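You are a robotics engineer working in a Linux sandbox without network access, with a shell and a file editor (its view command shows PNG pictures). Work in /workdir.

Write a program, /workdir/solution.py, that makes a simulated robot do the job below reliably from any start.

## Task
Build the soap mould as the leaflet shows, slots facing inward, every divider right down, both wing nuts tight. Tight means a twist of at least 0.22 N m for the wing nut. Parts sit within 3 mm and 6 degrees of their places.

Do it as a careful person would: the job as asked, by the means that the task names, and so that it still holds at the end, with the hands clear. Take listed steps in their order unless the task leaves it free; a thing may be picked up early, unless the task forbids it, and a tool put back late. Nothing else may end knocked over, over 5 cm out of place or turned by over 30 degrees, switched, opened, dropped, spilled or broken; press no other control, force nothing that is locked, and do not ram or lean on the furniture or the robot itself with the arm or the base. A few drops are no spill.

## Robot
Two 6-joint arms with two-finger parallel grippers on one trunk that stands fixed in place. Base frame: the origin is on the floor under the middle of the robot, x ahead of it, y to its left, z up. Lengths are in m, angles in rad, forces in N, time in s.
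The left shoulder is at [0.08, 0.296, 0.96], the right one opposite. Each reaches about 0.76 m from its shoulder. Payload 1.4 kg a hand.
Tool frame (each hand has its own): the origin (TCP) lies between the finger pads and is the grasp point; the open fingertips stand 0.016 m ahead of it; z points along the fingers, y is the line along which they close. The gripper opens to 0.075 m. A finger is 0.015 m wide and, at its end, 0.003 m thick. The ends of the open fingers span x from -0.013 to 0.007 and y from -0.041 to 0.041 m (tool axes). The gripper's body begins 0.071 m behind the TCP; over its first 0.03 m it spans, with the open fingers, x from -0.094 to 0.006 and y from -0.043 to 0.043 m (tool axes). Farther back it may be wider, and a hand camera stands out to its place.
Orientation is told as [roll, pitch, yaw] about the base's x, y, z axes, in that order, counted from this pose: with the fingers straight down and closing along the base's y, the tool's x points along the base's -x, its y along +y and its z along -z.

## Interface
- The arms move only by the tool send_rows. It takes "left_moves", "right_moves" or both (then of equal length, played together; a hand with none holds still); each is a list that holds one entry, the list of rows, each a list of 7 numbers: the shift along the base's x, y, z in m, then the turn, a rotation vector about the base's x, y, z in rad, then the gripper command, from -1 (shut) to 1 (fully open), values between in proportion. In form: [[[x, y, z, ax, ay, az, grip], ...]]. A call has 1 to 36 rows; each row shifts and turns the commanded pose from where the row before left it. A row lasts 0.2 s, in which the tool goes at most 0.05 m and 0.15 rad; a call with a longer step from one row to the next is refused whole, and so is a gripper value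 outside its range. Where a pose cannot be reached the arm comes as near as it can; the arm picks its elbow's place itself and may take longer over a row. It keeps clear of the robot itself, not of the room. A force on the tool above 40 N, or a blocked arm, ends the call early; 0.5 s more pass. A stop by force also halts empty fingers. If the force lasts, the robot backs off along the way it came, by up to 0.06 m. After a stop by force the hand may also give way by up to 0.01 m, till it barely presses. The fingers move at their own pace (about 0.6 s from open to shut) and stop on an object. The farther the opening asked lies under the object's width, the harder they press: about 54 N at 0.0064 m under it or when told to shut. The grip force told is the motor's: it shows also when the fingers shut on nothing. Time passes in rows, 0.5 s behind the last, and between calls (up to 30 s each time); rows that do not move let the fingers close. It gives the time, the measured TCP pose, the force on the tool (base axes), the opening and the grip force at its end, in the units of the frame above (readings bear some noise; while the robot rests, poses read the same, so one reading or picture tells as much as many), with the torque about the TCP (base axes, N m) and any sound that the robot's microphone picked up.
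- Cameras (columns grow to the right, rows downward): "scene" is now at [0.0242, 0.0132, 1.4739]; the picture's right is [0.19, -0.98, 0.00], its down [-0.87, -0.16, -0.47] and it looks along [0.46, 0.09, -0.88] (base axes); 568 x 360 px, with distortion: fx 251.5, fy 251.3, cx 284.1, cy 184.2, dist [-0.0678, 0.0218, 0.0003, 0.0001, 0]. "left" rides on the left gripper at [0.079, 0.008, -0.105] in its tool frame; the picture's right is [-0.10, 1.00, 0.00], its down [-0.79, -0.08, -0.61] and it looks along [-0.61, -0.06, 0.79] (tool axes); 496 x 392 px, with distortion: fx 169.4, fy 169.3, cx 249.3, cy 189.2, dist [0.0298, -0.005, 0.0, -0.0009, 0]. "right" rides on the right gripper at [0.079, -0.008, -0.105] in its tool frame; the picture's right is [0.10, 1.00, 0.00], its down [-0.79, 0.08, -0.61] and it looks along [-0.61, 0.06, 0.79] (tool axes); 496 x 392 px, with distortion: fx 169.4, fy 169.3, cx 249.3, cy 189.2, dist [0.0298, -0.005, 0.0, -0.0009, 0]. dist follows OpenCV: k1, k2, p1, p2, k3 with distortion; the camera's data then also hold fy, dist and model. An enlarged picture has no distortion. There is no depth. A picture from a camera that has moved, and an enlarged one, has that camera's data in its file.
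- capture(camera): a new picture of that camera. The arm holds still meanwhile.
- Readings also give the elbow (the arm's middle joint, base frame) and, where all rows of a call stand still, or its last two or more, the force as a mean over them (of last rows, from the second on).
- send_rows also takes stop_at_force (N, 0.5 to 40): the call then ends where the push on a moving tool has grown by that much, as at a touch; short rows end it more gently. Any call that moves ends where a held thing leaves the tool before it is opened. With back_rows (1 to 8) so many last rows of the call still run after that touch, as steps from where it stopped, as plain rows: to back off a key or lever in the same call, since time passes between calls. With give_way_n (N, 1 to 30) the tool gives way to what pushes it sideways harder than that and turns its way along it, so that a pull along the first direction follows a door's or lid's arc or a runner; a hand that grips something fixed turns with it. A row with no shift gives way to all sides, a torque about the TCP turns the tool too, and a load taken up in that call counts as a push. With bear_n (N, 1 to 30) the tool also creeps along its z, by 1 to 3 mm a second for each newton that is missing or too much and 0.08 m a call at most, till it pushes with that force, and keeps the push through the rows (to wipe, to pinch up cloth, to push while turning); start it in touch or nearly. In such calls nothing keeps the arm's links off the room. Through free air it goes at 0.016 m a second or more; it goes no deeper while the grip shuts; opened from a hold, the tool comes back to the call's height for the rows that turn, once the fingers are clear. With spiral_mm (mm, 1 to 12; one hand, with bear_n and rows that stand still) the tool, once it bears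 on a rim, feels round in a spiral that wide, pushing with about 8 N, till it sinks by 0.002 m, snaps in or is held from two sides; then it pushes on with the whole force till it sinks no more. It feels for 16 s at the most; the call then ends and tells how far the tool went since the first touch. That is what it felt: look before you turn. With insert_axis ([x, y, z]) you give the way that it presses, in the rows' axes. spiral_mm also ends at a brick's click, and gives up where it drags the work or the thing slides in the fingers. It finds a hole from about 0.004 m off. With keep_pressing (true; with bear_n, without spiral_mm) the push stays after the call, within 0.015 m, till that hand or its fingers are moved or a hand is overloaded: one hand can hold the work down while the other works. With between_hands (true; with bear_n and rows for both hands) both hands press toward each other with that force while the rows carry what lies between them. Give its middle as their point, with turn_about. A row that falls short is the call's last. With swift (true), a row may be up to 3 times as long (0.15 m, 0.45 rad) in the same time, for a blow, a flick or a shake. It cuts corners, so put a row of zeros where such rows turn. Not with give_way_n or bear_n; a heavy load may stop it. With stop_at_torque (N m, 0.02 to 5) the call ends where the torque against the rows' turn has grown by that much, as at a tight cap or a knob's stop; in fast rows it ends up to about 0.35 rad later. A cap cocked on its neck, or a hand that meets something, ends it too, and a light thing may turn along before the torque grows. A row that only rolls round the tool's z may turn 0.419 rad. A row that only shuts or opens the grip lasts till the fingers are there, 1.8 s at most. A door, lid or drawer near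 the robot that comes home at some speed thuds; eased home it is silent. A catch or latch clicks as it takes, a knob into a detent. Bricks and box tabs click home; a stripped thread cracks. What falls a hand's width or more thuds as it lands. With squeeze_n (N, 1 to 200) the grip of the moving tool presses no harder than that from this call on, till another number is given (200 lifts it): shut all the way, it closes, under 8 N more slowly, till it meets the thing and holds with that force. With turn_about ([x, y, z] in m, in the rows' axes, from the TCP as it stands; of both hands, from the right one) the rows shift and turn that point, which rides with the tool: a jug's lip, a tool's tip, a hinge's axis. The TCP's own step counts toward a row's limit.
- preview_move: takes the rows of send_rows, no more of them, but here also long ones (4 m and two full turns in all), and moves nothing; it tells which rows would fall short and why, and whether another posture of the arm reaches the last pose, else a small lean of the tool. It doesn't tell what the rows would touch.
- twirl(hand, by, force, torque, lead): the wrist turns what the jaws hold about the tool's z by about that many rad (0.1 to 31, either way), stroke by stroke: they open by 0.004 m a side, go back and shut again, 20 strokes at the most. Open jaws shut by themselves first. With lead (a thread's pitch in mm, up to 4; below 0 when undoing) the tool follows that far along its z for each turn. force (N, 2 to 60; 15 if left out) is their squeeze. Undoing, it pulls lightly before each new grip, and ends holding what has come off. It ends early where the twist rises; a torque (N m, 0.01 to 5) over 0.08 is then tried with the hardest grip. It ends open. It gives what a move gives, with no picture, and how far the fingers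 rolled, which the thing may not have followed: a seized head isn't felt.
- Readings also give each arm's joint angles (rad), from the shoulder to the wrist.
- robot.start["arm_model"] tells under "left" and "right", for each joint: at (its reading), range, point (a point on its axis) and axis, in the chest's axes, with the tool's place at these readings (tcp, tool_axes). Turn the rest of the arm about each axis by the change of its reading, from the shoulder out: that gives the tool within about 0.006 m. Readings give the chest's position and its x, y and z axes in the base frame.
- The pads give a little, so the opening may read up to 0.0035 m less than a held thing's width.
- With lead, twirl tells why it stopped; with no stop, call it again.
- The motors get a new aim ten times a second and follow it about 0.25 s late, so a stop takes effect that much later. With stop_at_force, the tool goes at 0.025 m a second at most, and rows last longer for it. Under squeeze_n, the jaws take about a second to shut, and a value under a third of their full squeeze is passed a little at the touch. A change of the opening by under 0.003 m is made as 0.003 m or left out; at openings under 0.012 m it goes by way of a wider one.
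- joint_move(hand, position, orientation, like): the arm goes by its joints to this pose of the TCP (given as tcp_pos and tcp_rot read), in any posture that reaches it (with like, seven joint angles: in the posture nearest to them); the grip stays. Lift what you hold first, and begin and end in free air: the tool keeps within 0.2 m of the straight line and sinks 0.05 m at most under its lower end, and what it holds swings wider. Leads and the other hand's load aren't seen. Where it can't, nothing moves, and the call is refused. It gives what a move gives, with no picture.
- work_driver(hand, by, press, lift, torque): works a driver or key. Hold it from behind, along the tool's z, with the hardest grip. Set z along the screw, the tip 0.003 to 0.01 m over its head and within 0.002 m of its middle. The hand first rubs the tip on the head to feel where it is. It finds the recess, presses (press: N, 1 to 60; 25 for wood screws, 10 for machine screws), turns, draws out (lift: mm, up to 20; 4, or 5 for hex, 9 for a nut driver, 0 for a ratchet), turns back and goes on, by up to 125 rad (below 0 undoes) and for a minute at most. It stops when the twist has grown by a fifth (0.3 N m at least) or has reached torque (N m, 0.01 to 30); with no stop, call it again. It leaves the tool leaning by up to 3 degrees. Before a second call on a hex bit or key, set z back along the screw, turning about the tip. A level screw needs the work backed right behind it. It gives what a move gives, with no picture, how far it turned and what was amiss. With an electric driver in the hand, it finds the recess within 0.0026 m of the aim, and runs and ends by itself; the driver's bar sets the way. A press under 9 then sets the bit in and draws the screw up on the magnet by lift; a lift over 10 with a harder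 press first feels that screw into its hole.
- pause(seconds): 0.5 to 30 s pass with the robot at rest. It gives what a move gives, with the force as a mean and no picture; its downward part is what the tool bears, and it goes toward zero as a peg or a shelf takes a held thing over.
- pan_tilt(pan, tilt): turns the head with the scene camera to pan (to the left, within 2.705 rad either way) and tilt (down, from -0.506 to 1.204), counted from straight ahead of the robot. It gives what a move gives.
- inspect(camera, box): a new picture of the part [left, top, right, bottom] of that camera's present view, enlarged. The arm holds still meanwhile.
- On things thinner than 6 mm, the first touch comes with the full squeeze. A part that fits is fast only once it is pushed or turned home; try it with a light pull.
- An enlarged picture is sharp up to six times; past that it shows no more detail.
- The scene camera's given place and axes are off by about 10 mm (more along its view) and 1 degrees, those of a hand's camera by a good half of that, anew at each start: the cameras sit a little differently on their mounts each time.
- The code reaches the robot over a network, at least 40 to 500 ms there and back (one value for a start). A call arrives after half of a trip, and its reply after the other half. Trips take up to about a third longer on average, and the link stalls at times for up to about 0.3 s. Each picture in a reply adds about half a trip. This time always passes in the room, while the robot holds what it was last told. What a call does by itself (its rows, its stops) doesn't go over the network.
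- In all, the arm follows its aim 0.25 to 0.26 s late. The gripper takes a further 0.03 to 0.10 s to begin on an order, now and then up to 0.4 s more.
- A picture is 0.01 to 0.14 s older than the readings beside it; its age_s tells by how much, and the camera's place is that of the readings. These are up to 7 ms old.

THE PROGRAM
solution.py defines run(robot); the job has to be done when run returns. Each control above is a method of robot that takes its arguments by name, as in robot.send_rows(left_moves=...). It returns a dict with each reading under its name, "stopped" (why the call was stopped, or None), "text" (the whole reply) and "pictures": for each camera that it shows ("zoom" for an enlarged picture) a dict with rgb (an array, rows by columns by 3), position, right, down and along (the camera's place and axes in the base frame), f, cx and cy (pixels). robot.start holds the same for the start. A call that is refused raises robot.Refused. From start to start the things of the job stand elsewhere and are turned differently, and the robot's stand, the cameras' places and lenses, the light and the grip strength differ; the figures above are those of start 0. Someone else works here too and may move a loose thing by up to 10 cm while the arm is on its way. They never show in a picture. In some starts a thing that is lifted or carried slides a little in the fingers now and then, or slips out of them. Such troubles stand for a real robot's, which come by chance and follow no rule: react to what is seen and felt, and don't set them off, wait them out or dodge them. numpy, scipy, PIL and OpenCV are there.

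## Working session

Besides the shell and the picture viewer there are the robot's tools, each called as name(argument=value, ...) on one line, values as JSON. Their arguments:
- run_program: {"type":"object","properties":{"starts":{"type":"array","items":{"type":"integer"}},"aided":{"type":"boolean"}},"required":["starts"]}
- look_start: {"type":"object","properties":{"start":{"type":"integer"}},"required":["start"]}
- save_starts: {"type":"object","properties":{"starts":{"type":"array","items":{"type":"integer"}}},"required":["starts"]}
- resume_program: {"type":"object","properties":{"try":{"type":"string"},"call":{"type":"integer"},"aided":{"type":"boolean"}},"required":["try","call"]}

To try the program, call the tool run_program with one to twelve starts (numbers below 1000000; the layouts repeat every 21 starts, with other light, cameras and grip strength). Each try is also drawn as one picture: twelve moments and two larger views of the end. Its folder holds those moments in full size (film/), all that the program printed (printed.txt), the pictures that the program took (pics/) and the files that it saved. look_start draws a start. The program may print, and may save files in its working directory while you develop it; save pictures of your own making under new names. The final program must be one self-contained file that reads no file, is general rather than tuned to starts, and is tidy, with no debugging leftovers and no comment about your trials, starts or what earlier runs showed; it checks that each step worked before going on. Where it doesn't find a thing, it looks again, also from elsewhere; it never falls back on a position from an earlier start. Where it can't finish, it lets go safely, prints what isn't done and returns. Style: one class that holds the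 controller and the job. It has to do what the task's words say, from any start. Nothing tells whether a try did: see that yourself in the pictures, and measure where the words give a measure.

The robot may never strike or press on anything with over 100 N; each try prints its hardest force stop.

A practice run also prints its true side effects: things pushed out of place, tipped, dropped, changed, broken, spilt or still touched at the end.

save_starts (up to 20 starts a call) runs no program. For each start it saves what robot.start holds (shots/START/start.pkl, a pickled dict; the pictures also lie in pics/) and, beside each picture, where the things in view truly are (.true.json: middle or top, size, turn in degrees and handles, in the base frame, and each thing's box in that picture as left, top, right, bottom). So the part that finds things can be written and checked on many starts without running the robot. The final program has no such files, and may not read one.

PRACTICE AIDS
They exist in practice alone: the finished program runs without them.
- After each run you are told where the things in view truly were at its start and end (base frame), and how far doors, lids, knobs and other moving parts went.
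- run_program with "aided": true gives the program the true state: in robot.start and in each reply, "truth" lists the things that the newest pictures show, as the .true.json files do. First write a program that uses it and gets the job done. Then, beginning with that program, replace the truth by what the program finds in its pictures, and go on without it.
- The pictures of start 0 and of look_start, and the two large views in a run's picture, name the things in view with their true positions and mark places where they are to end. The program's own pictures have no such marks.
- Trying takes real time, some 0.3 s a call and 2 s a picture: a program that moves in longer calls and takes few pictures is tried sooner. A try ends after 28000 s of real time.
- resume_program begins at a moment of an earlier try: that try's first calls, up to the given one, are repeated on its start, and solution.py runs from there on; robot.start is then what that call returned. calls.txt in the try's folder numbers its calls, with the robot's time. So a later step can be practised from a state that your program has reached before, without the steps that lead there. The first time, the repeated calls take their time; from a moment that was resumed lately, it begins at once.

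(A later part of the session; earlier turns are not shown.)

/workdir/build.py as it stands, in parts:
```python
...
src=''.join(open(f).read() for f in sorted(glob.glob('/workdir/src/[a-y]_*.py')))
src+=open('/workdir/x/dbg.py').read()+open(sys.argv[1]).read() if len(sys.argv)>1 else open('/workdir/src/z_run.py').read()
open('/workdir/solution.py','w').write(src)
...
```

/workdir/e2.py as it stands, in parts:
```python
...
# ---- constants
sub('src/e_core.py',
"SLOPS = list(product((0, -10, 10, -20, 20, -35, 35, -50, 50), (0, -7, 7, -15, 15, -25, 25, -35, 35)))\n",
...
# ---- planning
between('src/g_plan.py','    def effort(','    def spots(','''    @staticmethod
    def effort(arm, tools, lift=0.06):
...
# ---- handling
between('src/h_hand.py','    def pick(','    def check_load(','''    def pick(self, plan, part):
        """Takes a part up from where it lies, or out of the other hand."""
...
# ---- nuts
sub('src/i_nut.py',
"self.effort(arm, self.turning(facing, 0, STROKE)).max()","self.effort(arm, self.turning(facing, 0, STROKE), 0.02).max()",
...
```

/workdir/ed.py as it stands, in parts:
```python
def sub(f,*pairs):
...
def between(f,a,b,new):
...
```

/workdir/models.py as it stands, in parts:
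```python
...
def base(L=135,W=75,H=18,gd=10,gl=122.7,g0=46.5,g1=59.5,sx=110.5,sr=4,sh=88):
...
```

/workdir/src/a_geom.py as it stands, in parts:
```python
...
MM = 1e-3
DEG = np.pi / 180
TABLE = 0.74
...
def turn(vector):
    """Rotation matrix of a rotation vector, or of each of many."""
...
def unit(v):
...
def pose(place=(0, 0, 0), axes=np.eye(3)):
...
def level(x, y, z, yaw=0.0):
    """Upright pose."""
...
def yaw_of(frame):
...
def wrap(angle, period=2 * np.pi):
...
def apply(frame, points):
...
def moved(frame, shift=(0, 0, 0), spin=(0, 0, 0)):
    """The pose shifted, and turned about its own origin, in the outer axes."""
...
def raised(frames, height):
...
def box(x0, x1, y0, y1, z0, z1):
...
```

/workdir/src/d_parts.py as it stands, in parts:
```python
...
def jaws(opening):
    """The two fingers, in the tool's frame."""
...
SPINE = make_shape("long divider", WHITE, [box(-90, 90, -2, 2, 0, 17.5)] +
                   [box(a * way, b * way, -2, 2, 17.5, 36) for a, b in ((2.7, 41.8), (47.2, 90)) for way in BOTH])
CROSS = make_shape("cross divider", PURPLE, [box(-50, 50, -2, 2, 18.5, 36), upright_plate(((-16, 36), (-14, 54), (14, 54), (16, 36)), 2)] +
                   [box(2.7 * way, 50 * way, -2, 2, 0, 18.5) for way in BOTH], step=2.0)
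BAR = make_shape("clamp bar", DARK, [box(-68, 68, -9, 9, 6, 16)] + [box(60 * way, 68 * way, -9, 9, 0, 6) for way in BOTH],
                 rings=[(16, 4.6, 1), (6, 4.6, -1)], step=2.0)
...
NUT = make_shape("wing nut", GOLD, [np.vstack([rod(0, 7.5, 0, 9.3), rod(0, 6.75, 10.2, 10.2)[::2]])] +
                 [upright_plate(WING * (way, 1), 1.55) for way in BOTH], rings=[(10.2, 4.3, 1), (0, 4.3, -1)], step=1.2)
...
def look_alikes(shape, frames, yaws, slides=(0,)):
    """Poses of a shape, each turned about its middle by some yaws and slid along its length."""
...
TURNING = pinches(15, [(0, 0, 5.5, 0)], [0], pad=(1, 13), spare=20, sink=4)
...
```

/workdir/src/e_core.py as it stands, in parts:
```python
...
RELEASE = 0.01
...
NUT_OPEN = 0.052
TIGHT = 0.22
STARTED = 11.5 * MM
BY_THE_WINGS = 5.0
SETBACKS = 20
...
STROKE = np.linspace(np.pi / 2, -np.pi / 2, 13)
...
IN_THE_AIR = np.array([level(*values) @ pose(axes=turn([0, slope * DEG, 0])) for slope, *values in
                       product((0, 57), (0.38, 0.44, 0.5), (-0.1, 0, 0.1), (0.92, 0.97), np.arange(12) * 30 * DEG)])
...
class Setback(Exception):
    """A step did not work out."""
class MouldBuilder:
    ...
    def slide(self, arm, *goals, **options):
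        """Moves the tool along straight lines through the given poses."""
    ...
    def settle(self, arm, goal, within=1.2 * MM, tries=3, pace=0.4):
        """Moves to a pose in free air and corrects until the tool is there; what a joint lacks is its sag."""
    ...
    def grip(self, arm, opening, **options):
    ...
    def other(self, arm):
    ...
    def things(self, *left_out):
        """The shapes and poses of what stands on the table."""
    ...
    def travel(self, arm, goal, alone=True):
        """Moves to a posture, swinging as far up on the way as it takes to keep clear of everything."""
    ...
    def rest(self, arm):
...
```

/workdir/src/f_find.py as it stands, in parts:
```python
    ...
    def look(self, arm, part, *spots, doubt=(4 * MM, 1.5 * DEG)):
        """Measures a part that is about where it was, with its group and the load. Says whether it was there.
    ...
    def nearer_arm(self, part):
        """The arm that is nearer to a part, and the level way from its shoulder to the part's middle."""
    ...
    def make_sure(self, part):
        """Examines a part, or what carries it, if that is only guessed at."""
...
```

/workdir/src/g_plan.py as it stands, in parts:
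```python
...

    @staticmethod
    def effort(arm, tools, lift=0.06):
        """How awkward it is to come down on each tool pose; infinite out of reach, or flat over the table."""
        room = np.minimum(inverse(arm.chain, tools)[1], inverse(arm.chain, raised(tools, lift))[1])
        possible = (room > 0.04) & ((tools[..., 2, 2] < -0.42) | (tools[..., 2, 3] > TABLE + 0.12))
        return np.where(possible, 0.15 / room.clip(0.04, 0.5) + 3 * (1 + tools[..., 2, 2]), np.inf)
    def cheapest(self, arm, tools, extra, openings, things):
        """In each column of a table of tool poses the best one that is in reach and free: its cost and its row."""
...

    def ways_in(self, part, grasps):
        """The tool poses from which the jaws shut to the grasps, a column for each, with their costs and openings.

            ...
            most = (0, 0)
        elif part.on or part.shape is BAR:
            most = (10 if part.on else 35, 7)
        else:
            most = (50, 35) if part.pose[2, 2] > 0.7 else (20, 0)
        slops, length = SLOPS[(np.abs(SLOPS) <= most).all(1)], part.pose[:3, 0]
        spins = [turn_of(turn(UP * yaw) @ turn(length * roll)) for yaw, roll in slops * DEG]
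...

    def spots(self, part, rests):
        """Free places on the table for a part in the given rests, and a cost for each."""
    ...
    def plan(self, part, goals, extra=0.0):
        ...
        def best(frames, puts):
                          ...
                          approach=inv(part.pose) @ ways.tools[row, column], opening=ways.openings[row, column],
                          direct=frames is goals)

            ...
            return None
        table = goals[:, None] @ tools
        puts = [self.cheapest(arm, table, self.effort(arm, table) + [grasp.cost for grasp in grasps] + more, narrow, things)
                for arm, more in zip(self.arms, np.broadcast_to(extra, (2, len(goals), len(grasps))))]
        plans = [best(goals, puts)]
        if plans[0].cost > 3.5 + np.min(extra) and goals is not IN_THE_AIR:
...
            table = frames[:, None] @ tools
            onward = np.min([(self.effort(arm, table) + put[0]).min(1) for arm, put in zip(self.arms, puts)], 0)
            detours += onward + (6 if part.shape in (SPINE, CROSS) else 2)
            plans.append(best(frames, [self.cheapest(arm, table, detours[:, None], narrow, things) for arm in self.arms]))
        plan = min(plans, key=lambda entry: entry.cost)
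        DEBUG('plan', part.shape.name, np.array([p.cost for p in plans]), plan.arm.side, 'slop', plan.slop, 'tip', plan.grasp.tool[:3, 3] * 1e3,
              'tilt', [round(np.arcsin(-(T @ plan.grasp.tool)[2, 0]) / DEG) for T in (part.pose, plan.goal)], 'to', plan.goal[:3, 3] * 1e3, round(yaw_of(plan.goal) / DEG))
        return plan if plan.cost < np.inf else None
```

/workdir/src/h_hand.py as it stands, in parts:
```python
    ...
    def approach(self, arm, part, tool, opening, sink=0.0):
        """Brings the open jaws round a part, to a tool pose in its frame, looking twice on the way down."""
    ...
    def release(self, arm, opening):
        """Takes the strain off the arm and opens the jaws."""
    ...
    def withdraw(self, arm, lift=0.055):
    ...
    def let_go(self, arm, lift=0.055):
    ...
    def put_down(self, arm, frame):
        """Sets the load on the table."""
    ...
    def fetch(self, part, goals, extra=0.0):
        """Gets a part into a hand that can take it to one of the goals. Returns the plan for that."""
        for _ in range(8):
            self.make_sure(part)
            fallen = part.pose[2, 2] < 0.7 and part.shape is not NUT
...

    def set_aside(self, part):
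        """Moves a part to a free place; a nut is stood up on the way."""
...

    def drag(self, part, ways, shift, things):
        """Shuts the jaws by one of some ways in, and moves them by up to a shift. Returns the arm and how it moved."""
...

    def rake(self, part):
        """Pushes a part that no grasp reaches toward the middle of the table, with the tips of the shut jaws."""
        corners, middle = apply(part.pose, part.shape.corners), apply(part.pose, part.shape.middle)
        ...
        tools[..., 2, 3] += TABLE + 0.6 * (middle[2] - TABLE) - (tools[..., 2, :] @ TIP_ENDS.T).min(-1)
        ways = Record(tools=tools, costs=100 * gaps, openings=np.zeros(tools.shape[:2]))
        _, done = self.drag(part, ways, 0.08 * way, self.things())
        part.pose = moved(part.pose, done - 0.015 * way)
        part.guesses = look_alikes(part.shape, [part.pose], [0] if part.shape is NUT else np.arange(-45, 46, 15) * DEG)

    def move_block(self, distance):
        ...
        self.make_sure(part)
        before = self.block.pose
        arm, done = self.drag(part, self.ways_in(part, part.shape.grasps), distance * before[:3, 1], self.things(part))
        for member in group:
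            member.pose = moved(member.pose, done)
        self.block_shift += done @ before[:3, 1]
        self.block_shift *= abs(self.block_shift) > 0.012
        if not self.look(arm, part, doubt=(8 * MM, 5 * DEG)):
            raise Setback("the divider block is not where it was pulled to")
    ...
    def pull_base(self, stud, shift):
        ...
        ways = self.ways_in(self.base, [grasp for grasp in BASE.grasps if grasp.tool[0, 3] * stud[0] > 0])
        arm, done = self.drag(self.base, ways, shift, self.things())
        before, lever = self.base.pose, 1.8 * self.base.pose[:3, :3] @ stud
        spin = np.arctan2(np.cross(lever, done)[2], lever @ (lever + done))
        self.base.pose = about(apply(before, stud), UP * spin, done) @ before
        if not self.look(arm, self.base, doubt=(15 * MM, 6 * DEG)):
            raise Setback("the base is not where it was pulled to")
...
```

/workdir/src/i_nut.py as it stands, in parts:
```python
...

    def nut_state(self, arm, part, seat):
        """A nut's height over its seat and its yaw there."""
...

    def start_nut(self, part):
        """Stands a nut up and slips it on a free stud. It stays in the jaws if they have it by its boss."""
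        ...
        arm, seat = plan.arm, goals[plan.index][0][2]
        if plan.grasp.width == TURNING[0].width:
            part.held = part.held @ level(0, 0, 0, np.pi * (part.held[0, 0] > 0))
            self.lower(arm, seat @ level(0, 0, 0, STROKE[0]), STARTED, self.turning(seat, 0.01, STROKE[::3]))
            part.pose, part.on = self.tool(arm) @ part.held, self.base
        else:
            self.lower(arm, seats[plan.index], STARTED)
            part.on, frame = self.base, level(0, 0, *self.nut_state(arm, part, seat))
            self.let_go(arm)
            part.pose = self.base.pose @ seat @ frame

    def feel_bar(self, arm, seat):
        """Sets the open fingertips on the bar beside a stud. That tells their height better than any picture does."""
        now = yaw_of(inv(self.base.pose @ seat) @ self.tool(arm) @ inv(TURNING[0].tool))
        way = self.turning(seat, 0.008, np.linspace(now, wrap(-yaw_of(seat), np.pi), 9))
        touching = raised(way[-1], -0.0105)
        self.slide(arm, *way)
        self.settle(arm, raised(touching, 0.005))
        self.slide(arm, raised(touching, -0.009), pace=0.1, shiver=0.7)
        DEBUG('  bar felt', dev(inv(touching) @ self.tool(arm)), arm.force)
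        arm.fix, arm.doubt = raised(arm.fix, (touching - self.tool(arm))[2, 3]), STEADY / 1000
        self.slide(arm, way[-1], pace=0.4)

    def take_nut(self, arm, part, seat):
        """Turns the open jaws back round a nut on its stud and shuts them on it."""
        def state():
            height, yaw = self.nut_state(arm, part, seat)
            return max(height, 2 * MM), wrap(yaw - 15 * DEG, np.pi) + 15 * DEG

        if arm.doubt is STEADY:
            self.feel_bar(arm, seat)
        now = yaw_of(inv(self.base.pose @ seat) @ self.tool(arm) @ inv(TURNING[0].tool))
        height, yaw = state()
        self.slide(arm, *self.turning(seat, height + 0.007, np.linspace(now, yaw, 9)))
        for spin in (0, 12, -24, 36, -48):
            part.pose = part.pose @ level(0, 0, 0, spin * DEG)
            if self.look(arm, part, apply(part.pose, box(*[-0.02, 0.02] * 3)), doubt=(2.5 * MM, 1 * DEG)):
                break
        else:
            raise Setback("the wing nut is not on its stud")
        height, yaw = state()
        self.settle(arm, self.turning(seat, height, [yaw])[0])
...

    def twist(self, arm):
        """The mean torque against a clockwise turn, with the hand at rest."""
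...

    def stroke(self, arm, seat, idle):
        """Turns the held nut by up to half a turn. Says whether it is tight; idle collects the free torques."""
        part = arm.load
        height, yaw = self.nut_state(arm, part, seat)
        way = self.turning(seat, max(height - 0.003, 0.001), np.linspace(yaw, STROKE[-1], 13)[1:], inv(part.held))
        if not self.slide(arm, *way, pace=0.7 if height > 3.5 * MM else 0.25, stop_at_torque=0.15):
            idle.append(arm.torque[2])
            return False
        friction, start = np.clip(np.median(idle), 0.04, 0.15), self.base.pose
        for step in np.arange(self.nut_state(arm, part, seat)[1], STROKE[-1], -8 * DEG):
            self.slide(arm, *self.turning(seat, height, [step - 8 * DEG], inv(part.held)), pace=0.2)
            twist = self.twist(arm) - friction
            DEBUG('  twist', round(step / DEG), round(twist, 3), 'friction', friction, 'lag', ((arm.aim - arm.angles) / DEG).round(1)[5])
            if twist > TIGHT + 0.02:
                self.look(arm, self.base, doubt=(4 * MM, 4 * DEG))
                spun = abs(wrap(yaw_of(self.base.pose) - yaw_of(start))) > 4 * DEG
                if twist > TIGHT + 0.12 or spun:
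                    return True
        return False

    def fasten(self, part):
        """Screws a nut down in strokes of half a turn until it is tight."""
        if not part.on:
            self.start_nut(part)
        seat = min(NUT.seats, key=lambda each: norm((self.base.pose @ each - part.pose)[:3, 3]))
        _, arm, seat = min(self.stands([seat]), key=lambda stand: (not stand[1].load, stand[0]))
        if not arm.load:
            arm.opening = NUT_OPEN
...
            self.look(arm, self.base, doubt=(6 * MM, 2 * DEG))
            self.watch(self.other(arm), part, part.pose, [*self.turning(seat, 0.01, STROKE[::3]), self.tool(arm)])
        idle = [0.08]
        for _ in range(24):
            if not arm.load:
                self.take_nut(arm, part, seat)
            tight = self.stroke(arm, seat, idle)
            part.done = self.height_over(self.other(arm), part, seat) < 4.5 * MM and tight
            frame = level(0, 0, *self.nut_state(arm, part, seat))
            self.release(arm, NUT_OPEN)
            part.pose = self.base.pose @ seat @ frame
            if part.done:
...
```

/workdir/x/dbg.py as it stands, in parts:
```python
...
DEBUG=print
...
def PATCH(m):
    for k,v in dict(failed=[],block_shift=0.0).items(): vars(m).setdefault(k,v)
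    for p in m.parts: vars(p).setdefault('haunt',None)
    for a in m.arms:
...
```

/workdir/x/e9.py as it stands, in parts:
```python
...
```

```bash
cd /workdir && sed -n 3,26p runs/045_start17/printed.txt | cut -c1-170; sed -n 58,80p runs/045_start17/printed.txt | grep -E "plan|width|miss|choose" | cut -c1-170; echo; grep -E "^plan|width|approach miss|Setback|== saved" runs/044_start19/printed.txt | cut -c1-140 | head -48
```

```text
  scores [145. 100.  -5.]
#1 choose l BAR z3.0 0.93/251 shift [ 1.3 12.7 -1.4] fix [ 3.4 -0.1  0.2]
  scores [153. 107.  95.  93.  92.  88.  73.  69.]
#2 choose l BAR z2.4 0.93/253 shift [ 0.1 -0.1  0.2] fix [ 0.3 -0.1  0.2]
  lead inf
  scores [105. 103.  57.  55.  51.  40.  26.]
#3 choose l BAR z1.5 0.94/206 shift [ 0.9 -1.5  0.8] fix [ 1.9 -0.1  0.1]
#4 look l BAR z2.0 0.94/213 shift [-0.7 -2.6 -0.3] fix [ 2.  -0.1  0.2]
  approach miss [-0.1 -0.7  0.9  0.2 -0.1  0. ] [-4.8  0.   1.1]
  dragged clamp bar left [-80.   0.   0.] [-72.62   0.59   0.  ] [ 5.3 -0.4  0.2]
  scores [147. 146. 146. 145. 143. -58. -75.]
#5 choose l BAR z3.0 0.96/256 shift [-5.1  3.2 -8.9] fix [ 3.3 -0.2  0.3]
  scores [154. 154.  96.  96.  94.  94.  72.  72.]
#6 choose l BAR z2.4 0.95/256 shift [ 0.  -0.   0.1] fix [ 0.1 -0.1  0.3]
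  lead inf
plan clamp bar [13.54 13.27] left slop [35  0] tip [-30.87   0.    23.36] tilt [-30, -30] to [390. 300. 740.] -60
  scores [95. 94. 87. 59. 58. 47. 45.]
#7 choose l BAR z1.9 0.92/151 shift [-1.  -1.1  1. ] fix [ 1.  0. -0.]
#8 look l BAR z2.2 0.93/159 shift [-0.8 -1.7 -0. ] fix [ 2.  0. -0.]
  approach miss [ 1.   0.  -0.5 -0.  -0.1  0. ] [ 2.1  1.2 -0.3]
  width 0.0 0.018000000000000002
Setback: the jaws did not shut on the clamp bar.
  in build > work > fit_in > fetch > pick call 561 t 1039.4
== saved trouble call 561 t 1039.4
plan clamp bar [14.21 12.32] left slop [20  0] tip [-31.06   0.    23.22] tilt [38, 38] to [390. 270. 740.] 30
#19 choose l BAR z1.9 0.95/217 shift [-0.2 -1.9 -0.2] fix [ 4.7 -0.5 -0.1]
  approach miss [ 4.7 -1.3  3.3  0.   0.1 -0.2] [-9.9  0.2  1.7]
  width 0.0168 0.018000000000000002
plan clamp bar [4.13 6.77] left slop [0 0] tip [ 1.  0. 26.] tilt [0, 0] to [368.27 106.04 796.  ] 3
#24 choose l BAR z1.6 0.77/161 shift [-3.3 -1.4 -0.5] fix [ 1.6  0.1 -0.1]
  approach miss [ 0.7 -0.9  0.8  0.1 -0.   0.2] [ 1.1  0.  -0.1]
  width 0.0168 0.018000000000000002

== saved stock call 627 t 1127.4
plan clamp bar [8.98] left slop [0 0] tip [33.13 -0.    0.64] tilt [-30, 87] to [ 500. -100.  970.] -90
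  approach miss [ 1.8  0.2 -1.7 -0.1  0.2  0. ] [1.4 0.3 0.3]
  width 0.0172 0.018000000000000002
plan clamp bar [10.13 11.64] right slop [0 0] tip [41.24  0.   25.58] tilt [47, -10] to [ 370.66 -100.18  796.  ] -179
plan clamp bar [7.74 9.83] right slop [0 0] tip [18.24  0.   25.58] tilt [47, -10] to [ 370.66 -100.18  796.  ] -179
plan clamp bar [7.82 9.85] right slop [0 0] tip [18.24  0.   25.58] tilt [47, -10] to [ 370.66 -100.18  796.  ] -179
plan clamp bar [ 8.94 10.68] right slop [0 0] tip [41.24  0.   25.58] tilt [47, -10] to [ 370.66 -100.18  796.  ] -179
plan clamp bar [7.61 9.61] right slop [0 0] tip [18.24  0.   25.58] tilt [47, -10] to [ 370.66 -100.18  796.  ] -179
  approach miss [-0.   0.6  0.5  0.   0.2 -0.2] [ 1.5 -0.4  0.9]
  width 0.0169 0.018000000000000002
== saved clamp bar call 681 t 1246.7
plan wing nut [ inf 5.73] right slop [0 0] tip [ 0.   12.56 10.49] tilt [21, 20] to [ 360.   -219.65  747.57] 180
  approach miss [ 0.3 -0.8  2.9  0.1 -0.  -0.2] [-0.5  0.4  0.5]
  width 0.037 0.037
plan wing nut [ inf 5.18] right slop [0 0] tip [ 0.   12.86 11.87] tilt [-3, -5] to [ 364.83 -248.36  747.57] -150
  approach miss [-0.5  0.6  3.2 -0.   0.1  0.2] [-2.8 -0.8  0.8]
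  width 0.037 0.037
plan wing nut [ inf 5.08] right slop [0 0] tip [ 0. 13. 13.] tilt [2, 0] to [ 364.83 -248.36  747.57] -150
  approach miss [ 0.1  0.9  3.8 -0.2 -0.  -0.1] [0.6 0.1 0.2]
  width 0.037 0.037
plan wing nut [ inf 5.08] right slop [0 0] tip [ 0. 13. 13.] tilt [2, 0] to [ 364.83 -248.36  747.57] -150
  approach miss [ 0.5  1.1  3.4 -0.3 -0.1 -0.1] [0.5 0.6 0.6]
  width 0.037 0.037
plan wing nut [ inf 5.07] right slop [0 0] tip [ 0. 13. 13.] tilt [2, 0] to [ 364.83 -248.36  747.57] -150
  approach miss [ 0.5  0.2  4.   0.   0.1 -0.1] [ 0.3 -0.1 -0.1]
  width 0.037 0.037
plan wing nut [ inf 5.08] right slop [0 0] tip [ 0. 13. 13.] tilt [2, 0] to [ 364.83 -248.36  747.57] -150
  approach miss [ 0.1  0.4  3.4 -0.  -0.1  0.2] [-0.2  0.7  0.3]
  width 0.037 0.037
plan wing nut [ inf 5.07] right slop [0 0] tip [ 0. 13. 13.] tilt [2, 0] to [ 364.83 -248.36  747.57] -150
  approach miss [ 0.7  0.2  4.6 -0.1  0.  -0.1] [-2.7 -0.4  0.5]
  width 0.037 0.037
plan wing nut [ inf 5.07] right slop [0 0] tip [ 0. 13. 13.] tilt [2, 0] to [ 364.83 -248.36  747.57] -150
  approach miss [-0.4  0.5  3.1 -0.1  0.2 -0. ] [-1.1  0.2  0.5]
  width 0.037 0.037
Setback: the wing nut slipped out of the jaws.
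== saved trouble call 838 t 1542.8
== saved stock call 883 t 1612.1
plan wing nut [5.25 7.91] left slop [0 0] tip [ 1.   0.  18.5] tilt [0, 0] to [366.17 120.25 812.  ] 60
  approach miss [-0.7 -0.6  3.5  0.1 -0.   0.2] [0.6 0.5 0.2]
  width 0.0138 0.015
  nut 7.54 92 width 0.0137
  nut 7.5 92 width 0.0137
  nut 6.17 92 width 0.0137
  nut 5.53 92 width 0.0137
  nut 4.96 92 width 0.0137
  nut 3.34 92 width 0.0137
```

```bash
cd /workdir && cat > e3.py <<'EOF'
from ed import *
between('src/g_plan.py',"        table = goals[:, None] @ tools\n","        DEBUG('plan'",'''        table = goals[:, None] @ tools
        puts = [self.cheapest(arm, table, self.effort(arm, table) + [grasp.cost for grasp in grasps] + more, narrow, things)
                for arm, more in zip(self.arms, np.broadcast_to(extra, (2, len(goals), len(grasps))))]
        plan = best(goals, puts); first = plan.cost
        if plan.cost > 3.5 + np.min(extra) and goals is not IN_THE_AIR:
            frames, detours = self.spots(part, NUT.rests[:1] if part.shape is NUT and part.pose[2, 2] < 0.7 else [np.eye(4)])
            table, detours = frames[:, None, None] @ tools, detours + (6 if part.shape in (SPINE, CROSS) else 2)
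            efforts = np.array([self.effort(arm, table[:, 0]) for arm in self.arms])
            bounds = detours + sum((efforts + np.array(legs)[:, :1]).min((0, 2)) for legs in (picks, puts))
            for k in np.argsort(bounds)[:100]:
                if bounds[k] + 0.5 < plan.cost:
                    onward = min(self.cheapest(arm, table[k], put[0], ways.openings[0], things)[0].min()
                                 for arm, put in zip(self.arms, puts))
                    stops = [self.cheapest(arm, table[k], np.where(pick[0] < np.inf, detours[k] + onward, np.inf), narrow, things)
                             for arm, pick in zip(self.arms, picks)]
                    plan = min(plan, best(frames[k:k + 1], stops), key=lambda entry: entry.cost)
''')
sub('src/g_plan.py',"np.array([p.cost for p in plans])","np.array([first, plan.cost, plan.strain])",
"direct=frames is goals)","strain=picks[side][0][column], direct=frames is goals)",
"""        elif part.on or part.shape is BAR:
            most = (10 if part.on else 35, 7)
        else:
            most = (50, 35) if part.pose[2, 2] > 0.7 else (20, 0)
""","""        else:
            most = (10, 7) if part.on else (20, 0) if self.lies_low(part) else (50, 35)
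""",
"    def ways_in(",'''    @staticmethod
    def lies_low(part):
        return apply(part.pose, part.shape.corners)[:, 2].max() < TABLE + 0.028

    def ways_in(''')
between('src/h_hand.py',"        for _ in range(8):\n            self.make_sure(part)","    def set_aside(",'''        for attempt in range(8):
            self.make_sure(part)
            fallen = part.pose[2, 2] < 0.7 and part.shape is not NUT
            plan = self.plan(part, IN_THE_AIR) if fallen else self.plan(part, goals, extra)
            awkward = not plan or plan.strain > 5 and attempt < 2 and self.lies_low(part)
            if awkward and not part.on and self.rake(part):
                continue
            if plan:
                self.pick(plan, part)
                if fallen:
                    plan = self.hold_out(plan.arm, goals, extra)
                    self.pick(plan, part)
                if plan.direct:
                    return plan
                self.put_down(plan.arm, plan.goal)
            elif part.on is self.block:
                self.move_block(-0.045 * np.sign(self.nearer_arm(part)[1] @ self.block.pose[:3, 1]))
        raise Setback(f"no grasp takes the {part.shape.name} to its place")

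''')
between('src/h_hand.py',"    def drag(","    def rake(",'''    def plan_drag(self, ways, shift, things):
        """Chooses the arm and the way in for moving the shut jaws by a shift, or by the most of it, if any serve."""
        plans = []
        for arm, share in product(self.arms, (1, 0.6)):
            extra = self.effort(arm, pose(share * shift) @ ways.tools) + ways.costs + 8 * (1 - share)
            costs, rows = self.cheapest(arm, ways.tools, extra, ways.openings, things)
            way = rows[costs.argmin()], costs.argmin()
            plans.append(Record(cost=costs.min(), arm=arm, tool=ways.tools[way], opening=ways.openings[way], shift=share * shift))
        return min((plan for plan in plans if plan.cost < np.inf), key=lambda plan: plan.cost, default=None)

    def drag(self, plan, part):
        """Carries out such a plan at a part. Returns how far the hand went."""
        if not plan:
            raise Setback(f"the {part.shape.name} is out of reach")
        arm = plan.arm
        self.approach(arm, part, inv(part.pose) @ plan.tool, plan.opening, 0 if plan.opening else 3 * MM)
        self.grip(arm, 0, squeeze_n=200)
        if plan.opening and arm.width < 1.5 * MM:
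            raise Setback(f"the jaws did not shut on the {part.shape.name}")
        start = self.tool(arm)
        self.slide(arm, moved(start, plan.shift + unit(plan.shift) * (0.01 if part is self.base else 0.005)), pace=0.25)
        done = (self.tool(arm) - start)[:3, 3] * (1, 1, 0)
        DEBUG('  dragged', part.shape.name, arm.side, plan.shift * 1e3, done * 1e3, arm.force)
        self.let_go(arm, 0.075)
        return done

''')
sub('src/h_hand.py',
'''toward the middle of the table, with the tips of the shut jaws."""''','''toward the middle of the table with the shut jaws. Says if it could."""''',
"Pushes a part that no grasp reaches","Pushes a part that is hard to reach",
"""        ways = Record(tools=tools, costs=100 * gaps, openings=np.zeros(tools.shape[:2]))
        _, done = self.drag(part, ways, 0.08 * way, self.things())
        part.pose = moved(part.pose, done - 0.015 * way)
        part.guesses = look_alikes(part.shape, [part.pose], [0] if part.shape is NUT else np.arange(-45, 46, 15) * DEG)
""","""        plan = self.plan_drag(Record(tools=tools, costs=100 * gaps, openings=np.zeros(tools.shape[:2])), 0.08 * way, self.things())
        if plan:
            done = self.drag(plan, part)
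            part.pose = moved(part.pose, done - 0.015 * way)
            part.guesses = look_alikes(part.shape, [part.pose], [0] if part.shape is NUT else np.arange(-45, 46, 15) * DEG)
        return bool(plan)
""",
"""        before = self.block.pose
        arm, done = self.drag(part, self.ways_in(part, part.shape.grasps), distance * before[:3, 1], self.things(part))
""","""        across = self.block.pose[:3, 1]
        plan = self.plan_drag(self.ways_in(part, part.shape.grasps), distance * across, self.things(part))
        done = self.drag(plan, part)
""","done @ before[:3, 1]","done @ across",
"if not self.look(arm, part, doubt=(8 * MM, 5 * DEG)):","if not self.look(plan.arm, part, doubt=(8 * MM, 5 * DEG)):",
"        arm, done = self.drag(self.base, ways, shift, self.things())\n","        plan = self.plan_drag(ways, shift, self.things())\n        done = self.drag(plan, self.base)\n",
"if not self.look(arm, self.base, doubt=(15 * MM, 6 * DEG)):","if not self.look(plan.arm, self.base, doubt=(15 * MM, 6 * DEG)):")
# nuts: dead reckoning of the thread
between('src/i_nut.py',"    def nut_state(","    def start_nut(",'''    def heading(self, seat, frame):
        """The yaw of a pose against a seat."""
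        return yaw_of(inv(self.base.pose @ seat) @ frame)

    def leave_nut(self, arm, part, seat, opening):
        """Opens the jaws round a nut that is on its stud."""
        yaw = self.heading(seat, self.tool(arm) @ part.held)
        self.release(arm, opening)
        part.pose = self.base.pose @ seat @ level(0, 0, part.thread + 1 * MM, yaw)

''')
between('src/i_nut.py',"        if plan.grasp.width == TURNING[0].width:","    def twist(",'''        if plan.grasp.width == TURNING[0].width:
            part.held = part.held @ level(0, 0, 0, np.pi * (part.held[0, 0] > 0))
            self.lower(arm, seat @ level(0, 0, 0, STROKE[0]), STARTED, self.turning(seat, 0.01, STROKE[::3]))
            part.pose, part.on, part.thread = self.tool(arm) @ part.held, self.base, THREAD
        else:
            self.lower(arm, seats[plan.index], STARTED)
            part.on, part.thread = self.base, THREAD
            self.leave_nut(arm, part, seat, arm.width + RELEASE)
            self.withdraw(arm)

    def swivel(self, arm, seat, height, yaw):
        """Turns the open jaws round a stud to a yaw."""
        now = self.heading(seat, self.tool(arm) @ inv(TURNING[0].tool))
        self.slide(arm, *self.turning(seat, height, np.linspace(now, yaw, 9)))

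    def feel_bar(self, arm, seat):
        """Sets the open fingertips on the bar beside a stud. That tells their height better than any picture does."""
        along = wrap(-yaw_of(seat), np.pi)
        touching = self.turning(seat, -2.5 * MM, [along])[0]
        self.swivel(arm, seat, 0.01, along)
        self.settle(arm, raised(touching, 0.005))
        self.slide(arm, raised(touching, -0.009), pace=0.1, shiver=0.7)
        DEBUG('  bar felt', dev(inv(touching) @ self.tool(arm)), arm.force)
        arm.fix, arm.doubt = raised(arm.fix, (touching - self.tool(arm))[2, 3]), STEADY / 1000
        self.slide(arm, raised(touching, 0.012), pace=0.4)

    def take_nut(self, arm, part, seat):
        """Turns the open jaws back round a nut on its stud and shuts them on it."""
        def yaw():
            return wrap(self.heading(seat, part.pose) - 15 * DEG, np.pi) + 15 * DEG

        if arm.doubt is STEADY:
            self.feel_bar(arm, seat)
        self.swivel(arm, seat, part.thread + 0.009, yaw())
        for spin in (0, 12, -24, 36, -48, 72, -96, 120, -144):
            part.pose = part.pose @ level(0, 0, 0, spin * DEG)
            if self.look(arm, part, apply(part.pose, box(*[-0.02, 0.02] * 3)), doubt=(2.5 * MM, 1 * DEG)):
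                break
        else:
            raise Setback("the wing nut is not on its stud")
        if abs(spin) > 12:
            self.swivel(arm, seat, part.thread + 0.009, yaw())
        self.settle(arm, self.turning(seat, max(part.thread - 1 * MM, 1.5 * MM), [yaw()])[0])
        self.grip(arm, 0, squeeze_n=200)
        DEBUG('  nut', round(part.thread * 1e3, 2), dev(inv(self.base.pose @ seat) @ part.pose), dev(inv(self.turning(seat, 0, [yaw()])[0]) @ self.tool(arm)), 'width', arm.width)
        if abs(arm.width - TURNING[0].width + 1 * MM) > 2.2 * MM:
            raise Setback("the jaws did not shut on the wing nut")
        part.held = inv(self.tool(arm)) @ self.base.pose @ seat @ level(0, 0, part.thread, yaw())
        arm.load, arm.grasped = part, arm.width

''')
between('src/i_nut.py',"    def stroke(",None,'''    def stroke(self, arm, seat, idle):
        """Turns the held nut by up to half a turn. Says whether it is tight; idle collects the free torques."""
        part = arm.load
        yaw, height = self.heading(seat, self.tool(arm) @ part.held), max(part.thread - 2.5 * MM, 1 * MM)
        tool = pose((0, 0, (inv(self.turning(seat, part.thread, [yaw], np.eye(4))[0]) @ self.tool(arm))[2, 3] * 0)) @ inv(part.held)
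        way = self.turning(seat, height, np.linspace(yaw, STROKE[-1], 13)[1:], tool)
''')
s=open('src/i_nut.py').read(); s=s[:s.index("    def stroke(")]+'''    def stroke(self, arm, seat, idle):
        """Turns the held nut by up to half a turn. Says whether it is tight; idle collects the free torques."""
        part = arm.load

        def yaw():
            return self.heading(seat, self.tool(arm) @ part.held)

        tool, first = inv(part.held), yaw()
        height = max(part.thread - 2 * MM, TURNING[0].tool[2, 3] - tool[2, 3] + 1 * MM)
        stopped = self.slide(arm, *self.turning(seat, height, np.linspace(first, STROKE[-1], 13)[1:], tool),
                             pace=0.7 if part.thread > 2 * MM else 0.25, stop_at_torque=0.15)
        part.thread = max(0, part.thread - PITCH * (first - yaw()) / (2 * np.pi))
        if not stopped:
            idle.append(arm.torque[2])
            return False
        friction, start = np.clip(np.median(idle), 0.04, 0.15), self.base.pose
        for step in np.arange(yaw(), STROKE[-1], -8 * DEG):
            self.slide(arm, *self.turning(seat, height, [step - 8 * DEG], tool), pace=0.2)
            twist = self.twist(arm) - friction
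            DEBUG('  twist', round(step / DEG), round(twist, 3), 'friction', friction, 'lag', ((arm.aim - arm.angles) / DEG).round(1)[5])
            if twist > TIGHT + 0.02:
                self.look(arm, self.base, doubt=(4 * MM, 4 * DEG))
                spun = abs(wrap(yaw_of(self.base.pose) - yaw_of(start))) > 4 * DEG
                if twist > TIGHT + 0.12 or spun:
                    return True
        return False

    def fasten(self, part):
        """Screws a nut down in strokes of half a turn until it is tight. Its thread is how far it has yet to go."""
        if not part.on:
            self.start_nut(part)
        seat = min(NUT.seats, key=lambda each: norm((self.base.pose @ each - part.pose)[:3, 3]))
        _, arm, seat = min(self.stands([seat]), key=lambda stand: (not stand[1].load, stand[0]))
        if arm.load:
            self.rest(self.other(arm))
        else:
            arm.opening = NUT_OPEN
            self.travel(arm, inverse(arm.chain, self.turning(seat, 0.06, STROKE[:1])[0])[0])
            if not self.look(arm, self.base, doubt=(6 * MM, 2 * DEG)):
                raise Setback("the base is no longer in its place")
            self.settle(arm, self.turning(seat, 0.02, STROKE[:1])[0], within=2 * MM)
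            self.look(arm, self.base, doubt=(3 * MM, 1 * DEG))
        idle = [0.08]
        for _ in range(24):
            if not arm.load:
                self.take_nut(arm, part, seat)
            tight = self.stroke(arm, seat, idle)
            self.leave_nut(arm, part, seat, NUT_OPEN)
            if tight and part.thread > THREAD / 2:
                raise Setback("the wing nut has stuck high on its stud")
            if tight:
                part.done = True
                return self.withdraw(arm)
        raise Setback("the wing nut would not go tight")
'''
open('src/i_nut.py','w').write(s)
sub('src/e_core.py',"STARTED = 11.5 * MM\n","THREAD, PITCH = 7 * MM, 1.25 * MM\nSTARTED = THREAD + 4.5 * MM\n")
sub('x/dbg.py',"vars(p).setdefault('haunt',None)","vars(p).setdefault('haunt',None); vars(p).setdefault('thread',0.005)")
EOF
python3 e3.py; python3 build.py x/e9.py; grep -E "^base|dragged|spin" runs/039_start14/printed.txt | cut -c1-120 | head -70
```

```text
base [527.81 100.43] 93.67640131377563 left 0.17566535766422695
  dragged left [-74.94  -0.16   0.  ] [-76.14  -4.96  -0.  ] [ 4.6 -2.6  0. ]
  spin -15.099568478766521 -16.9059416619705
base [487.19  92.32] 76.85951435445082 left 0.15054965130213155
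  dragged left [-73.68  10.94   0.  ] [-77.27  19.11  -0.  ] [8.1 0.1 0.6]
  spin 15.68732995858751 19.01749479557217
base [443.04 113.34] 95.54462413650144 left 0.1116044395018112
  dragged right [-68.68 -13.43   0.  ] [-64.19 -13.92   0.  ] [5.7 1.  1.8]
  spin -12.683540702745145 -15.225703982566824
base [410.04  96.04] 80.67666747255014 left 0.07954617848097999
  dragged right [-22.22 -46.51   0.  ] [-16.56 -44.62   0.  ] [4.7 2.8 0.2]
  spin -1.5979438344803154 -22.037477143674487
base [433.74  35.98] 58.74151583050264 left 0.12246559857359428
  dragged left [-79.71  80.4    0.  ] [-87.21  79.7   -0.  ] [ 2.7 -2.   0.5]
  spin 20.85432408621405 26.83139476961042
base [395.32  95.15] 85.1001978055762 left 0.0648271588009971
  dragged right [-15.93 -55.55   0.  ] [-15.79 -59.44  -0.  ] [ 6.4  3.2 -0.8]
base [434.29  17.64] 54.330966111562205 left 0.1430472318577546
  dragged left [-62.6   36.53   0.  ] [-52.07  41.87   0.  ] [6.  0.4 0. ]
  spin 13.11629071139805 15.222106113581527
base [410.31  45.95] 69.43629587005431 left 0.0817078700476439
  dragged left [-66.88  17.03   0.  ] [-55.32  20.56   0.  ] [ 7.3  0.4 -0.2]
  spin 11.7919829018125 12.965285502631366
base [383.53  61.89] 82.46454426499412 left 0.02797590852966742
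  dragged left [-27.96  -0.94   0.  ] [-32.7    4.13  -0.  ] [6.  0.3 0.7]
  spin 6.652226155912343 7.594997029903498
base [365.48  68.51] 90.0027528987419 left 0.009640324119597333
```

```bash
cd /workdir && grep -n "    def " src/i_nut.py src/h_hand.py src/g_plan.py | cut -c1-110 && grep -n "nut_state\|self.drag(" src/*.py; cat > names.py <<'EOF'
"""crude undefined-name check"""
import ast,builtins,symtable,sys
src=open('/workdir/solution.py').read(); top=symtable.symtable(src,'s','exec')
known={s.get_name() for s in top.get_symbols() if s.is_assigned() or s.is_imported() or s.is_namespace()}|set(dir(builtins))
def walk(t):
    for s in t.get_symbols():
        if s.is_global() and s.is_referenced() and s.get_name() not in known: print('undefined',s.get_name(),'in',t.get_name())
        if t.get_type()=='function' and s.is_local() and not s.is_referenced() and not s.is_parameter() and s.get_name()!='_' and not any(s.get_name() in [x.get_name() for x in c.get_symbols()] for c in t.get_children()): print('unused',s.get_name(),'in',t.get_name())
    for c in t.get_children(): walk(c)
walk(top)
tree=ast.parse(src); cls=[n for n in tree.body if isinstance(n,ast.ClassDef) and n.name=='MouldBuilder'][0]
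defs={n.name for n in cls.body if isinstance(n,ast.FunctionDef)}
at=[n for n in ast.walk(cls) if isinstance(n,ast.Attribute) and isinstance(n.value,ast.Name) and n.value.id=='self']
stored={n.attr for n in at if isinstance(n.ctx,ast.Store)}; used={n.attr for n in at if isinstance(n.ctx,ast.Load)}
print('missing attrs',used-stored-defs,'unused methods',defs-used)
loads={n.id for n in ast.walk(tree) if isinstance(n,ast.Name) and isinstance(n.ctx,ast.Load)}
print('unused globals',[s.get_name() for s in top.get_symbols() if s.get_name() not in loads])
EOF
python3 names.py; export OMP_NUM_THREADS=1; python3 t_plan.py | cut -c1-170 | grep -v "^plan clamp bar \[[0-9 .]*\] right"
```

```text
src/i_nut.py:4:    def turning(self, seat, height, yaws, tool=TURNING[0].tool):
src/i_nut.py:8:    def stands(self, seats):
src/i_nut.py:15:    def heading(self, seat, frame):
src/i_nut.py:19:    def leave_nut(self, arm, part, seat, opening):
src/i_nut.py:25:    def start_nut(self, part):
src/i_nut.py:52:    def swivel(self, arm, seat, height, yaw):
src/i_nut.py:57:    def feel_bar(self, arm, seat):
src/i_nut.py:68:    def take_nut(self, arm, part, seat):
src/i_nut.py:70:        def yaw():
src/i_nut.py:92:    def twist(self, arm):
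src/i_nut.py:100:    def stroke(self, arm, seat, idle):
src/i_nut.py:104:        def yaw():
src/i_nut.py:127:    def fasten(self, part):
src/h_hand.py:4:    def approach(self, arm, part, tool, opening, sink=0.0):
src/h_hand.py:26:    def pick(self, plan, part):
src/h_hand.py:47:    def check_load(self, arm):
src/h_hand.py:59:    def drop_load(self, arm):
src/h_hand.py:64:    def release(self, arm, opening):
src/h_hand.py:70:    def withdraw(self, arm, lift=0.055):
src/h_hand.py:75:    def let_go(self, arm, lift=0.055):
src/h_hand.py:79:    def put_down(self, arm, frame):
src/h_hand.py:95:    def lay_down(self, arm):
src/h_hand.py:106:    def hold_out(self, arm, goals, extra):
src/h_hand.py:122:    def fetch(self, part, goals, extra=0.0):
src/h_hand.py:143:    def set_aside(self, part):
src/h_hand.py:153:    def plan_drag(self, ways, shift, things):
src/h_hand.py:163:    def drag(self, plan, part):
src/h_hand.py:179:    def rake(self, part):
src/h_hand.py:201:    def move_block(self, distance):
src/h_hand.py:217:    def choose_way(self):
src/h_hand.py:243:    def pull_base(self, stud, shift):
src/h_hand.py:255:    def bring_base(self):
src/h_hand.py:278:    def watch(self, arm, part, frame, tools):
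src/h_hand.py:303:    def side_view(self, arm, part):
src/h_hand.py:323:    def over_seat(self, arm, seat, height, aside=(0, 0)):
src/h_hand.py:327:    def sight_seat(self, arm, seat, doubt):
src/h_hand.py:337:    def height_over(self, arm, part, seat):
src/h_hand.py:346:    def line_up(self, arm, seat):
src/h_hand.py:352:    def feel_in(self, arm, seat, rim, radius):
src/h_hand.py:362:    def lower(self, arm, seat, depth, more_tools=()):
src/h_hand.py:381:    def insert(self, arm, seat):
src/h_hand.py:394:    def free_seats(self, part):
src/h_hand.py:399:    def fit_in(self, part):
src/g_plan.py:5:    def effort(arm, tools, lift=0.06):
src/g_plan.py:11:    def cheapest(self, arm, tools, extra, openings, things):
src/g_plan.py:26:    def lies_low(part):
src/g_plan.py:29:    def ways_in(self, part, grasps):
src/g_plan.py:52:    def spots(self, part, rests):
src/g_plan.py:69:    def beside_holder(self, arm, part, tools):
src/g_plan.py:79:    def plan(self, part, goals, extra=0.0):
src/g_plan.py:90:        def best(frames, puts):
src/h_hand.py:196:            done = self.drag(plan, part)
src/h_hand.py:208:        done = self.drag(plan, part)
src/h_hand.py:247:        done = self.drag(plan, self.base)
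unused most in make_shape
unused index in make_shape
unused first in make_shape
unused ticks in spaced
unused sight in close_in
unused cuts in jaws
unused way in jaws
unused count in patches
unused near in locate
unused rest in locate
unused start in slide
unused loads in things
unused best in calibrate
unused base in misfit
unused guess in choose
unused spin in ways_in
unused space in spots
unused bones in beside_holder
unused narrow in plan
unused onward in plan
unused space in choose_way
unused other in watch
unused placed in free_seats
unused rec in run
missing attrs set() unused methods {'build', '__init__'}
unused globals ['_', 'time', 'KEEP']
== 10 [ 0.68 -0.37  0.75] [0. 0. 1.] -95.0 base [ 0.47 -0.06]
APPROACH right cross divider [ 0.58 -0.36  0.8 ] z [ 0.12 -0.01 -0.99] x [-0.09 -1.   -0.  ] 0.0296 0 tip rel [-1.    0.73 40.04]
0.22354578971862793
== 17 [0.71 0.19 0.74] [-0.  0.  1.] -105.51738998392587 base [ 0.37 -0.  ]
APPROACH left clamp bar [0.73 0.19 0.76] z [ 0.63 -0.11 -0.77] x [-0.16 -0.99 -0.  ] 0.0 0.003 tip rel [-7.85 28.27  4.8 ]
0.12816333770751953
== 11 [0.71 0.35 0.76] [ 0.  0. -1.] -107.4657138320633 base [0.47 0.06]
APPROACH left clamp bar [0.74 0.36 0.76] z [ 0.64  0.05 -0.77] x [-0.08  1.   -0.  ] 0.0 0.003 tip rel [-16.96 -34.06  11.2 ]
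0.08395910263061523
== 19 [0.43 0.35 0.76] [ 0.  0. -1.] -24.644008269906323 base [0.37 0.01]
plan clamp bar [15.48 15.48  6.62] left slop [-20   0] tip [-50.87  -0.     0.64] tilt [-30, 87] to [ 500. -100.  970.] -60
APPROACH left clamp bar [0.49 0.35 0.76] z [-0. -0. -1.] x [-0.8  0.6 -0. ] 0.0 0.003 tip rel [ 55.61 -22.5   11.2 ]
0.9374024868011475
plan clamp bar [15.48 15.48  6.62] left slop [-20   0] tip [-50.87  -0.     0.64] tilt [-30, 87] to [ 500. -100.  970.] -60
travel [-28.29  37.45  21.64 -65.4  -61.57  -5.55]
5.43889594078064
== 18 [ 0.21 -0.42  0.75] [-0.  1.  0.] -161.3213004212036 base [ 0.35 -0.  ]
APPROACH right wing nut [ 0.19 -0.43  0.76] z [-0.34  0.26 -0.91] x [-0.08  0.95  0.3 ] 0.0 0.003 tip rel [30.29 -1.62  2.05]
0.09218120574951172
```

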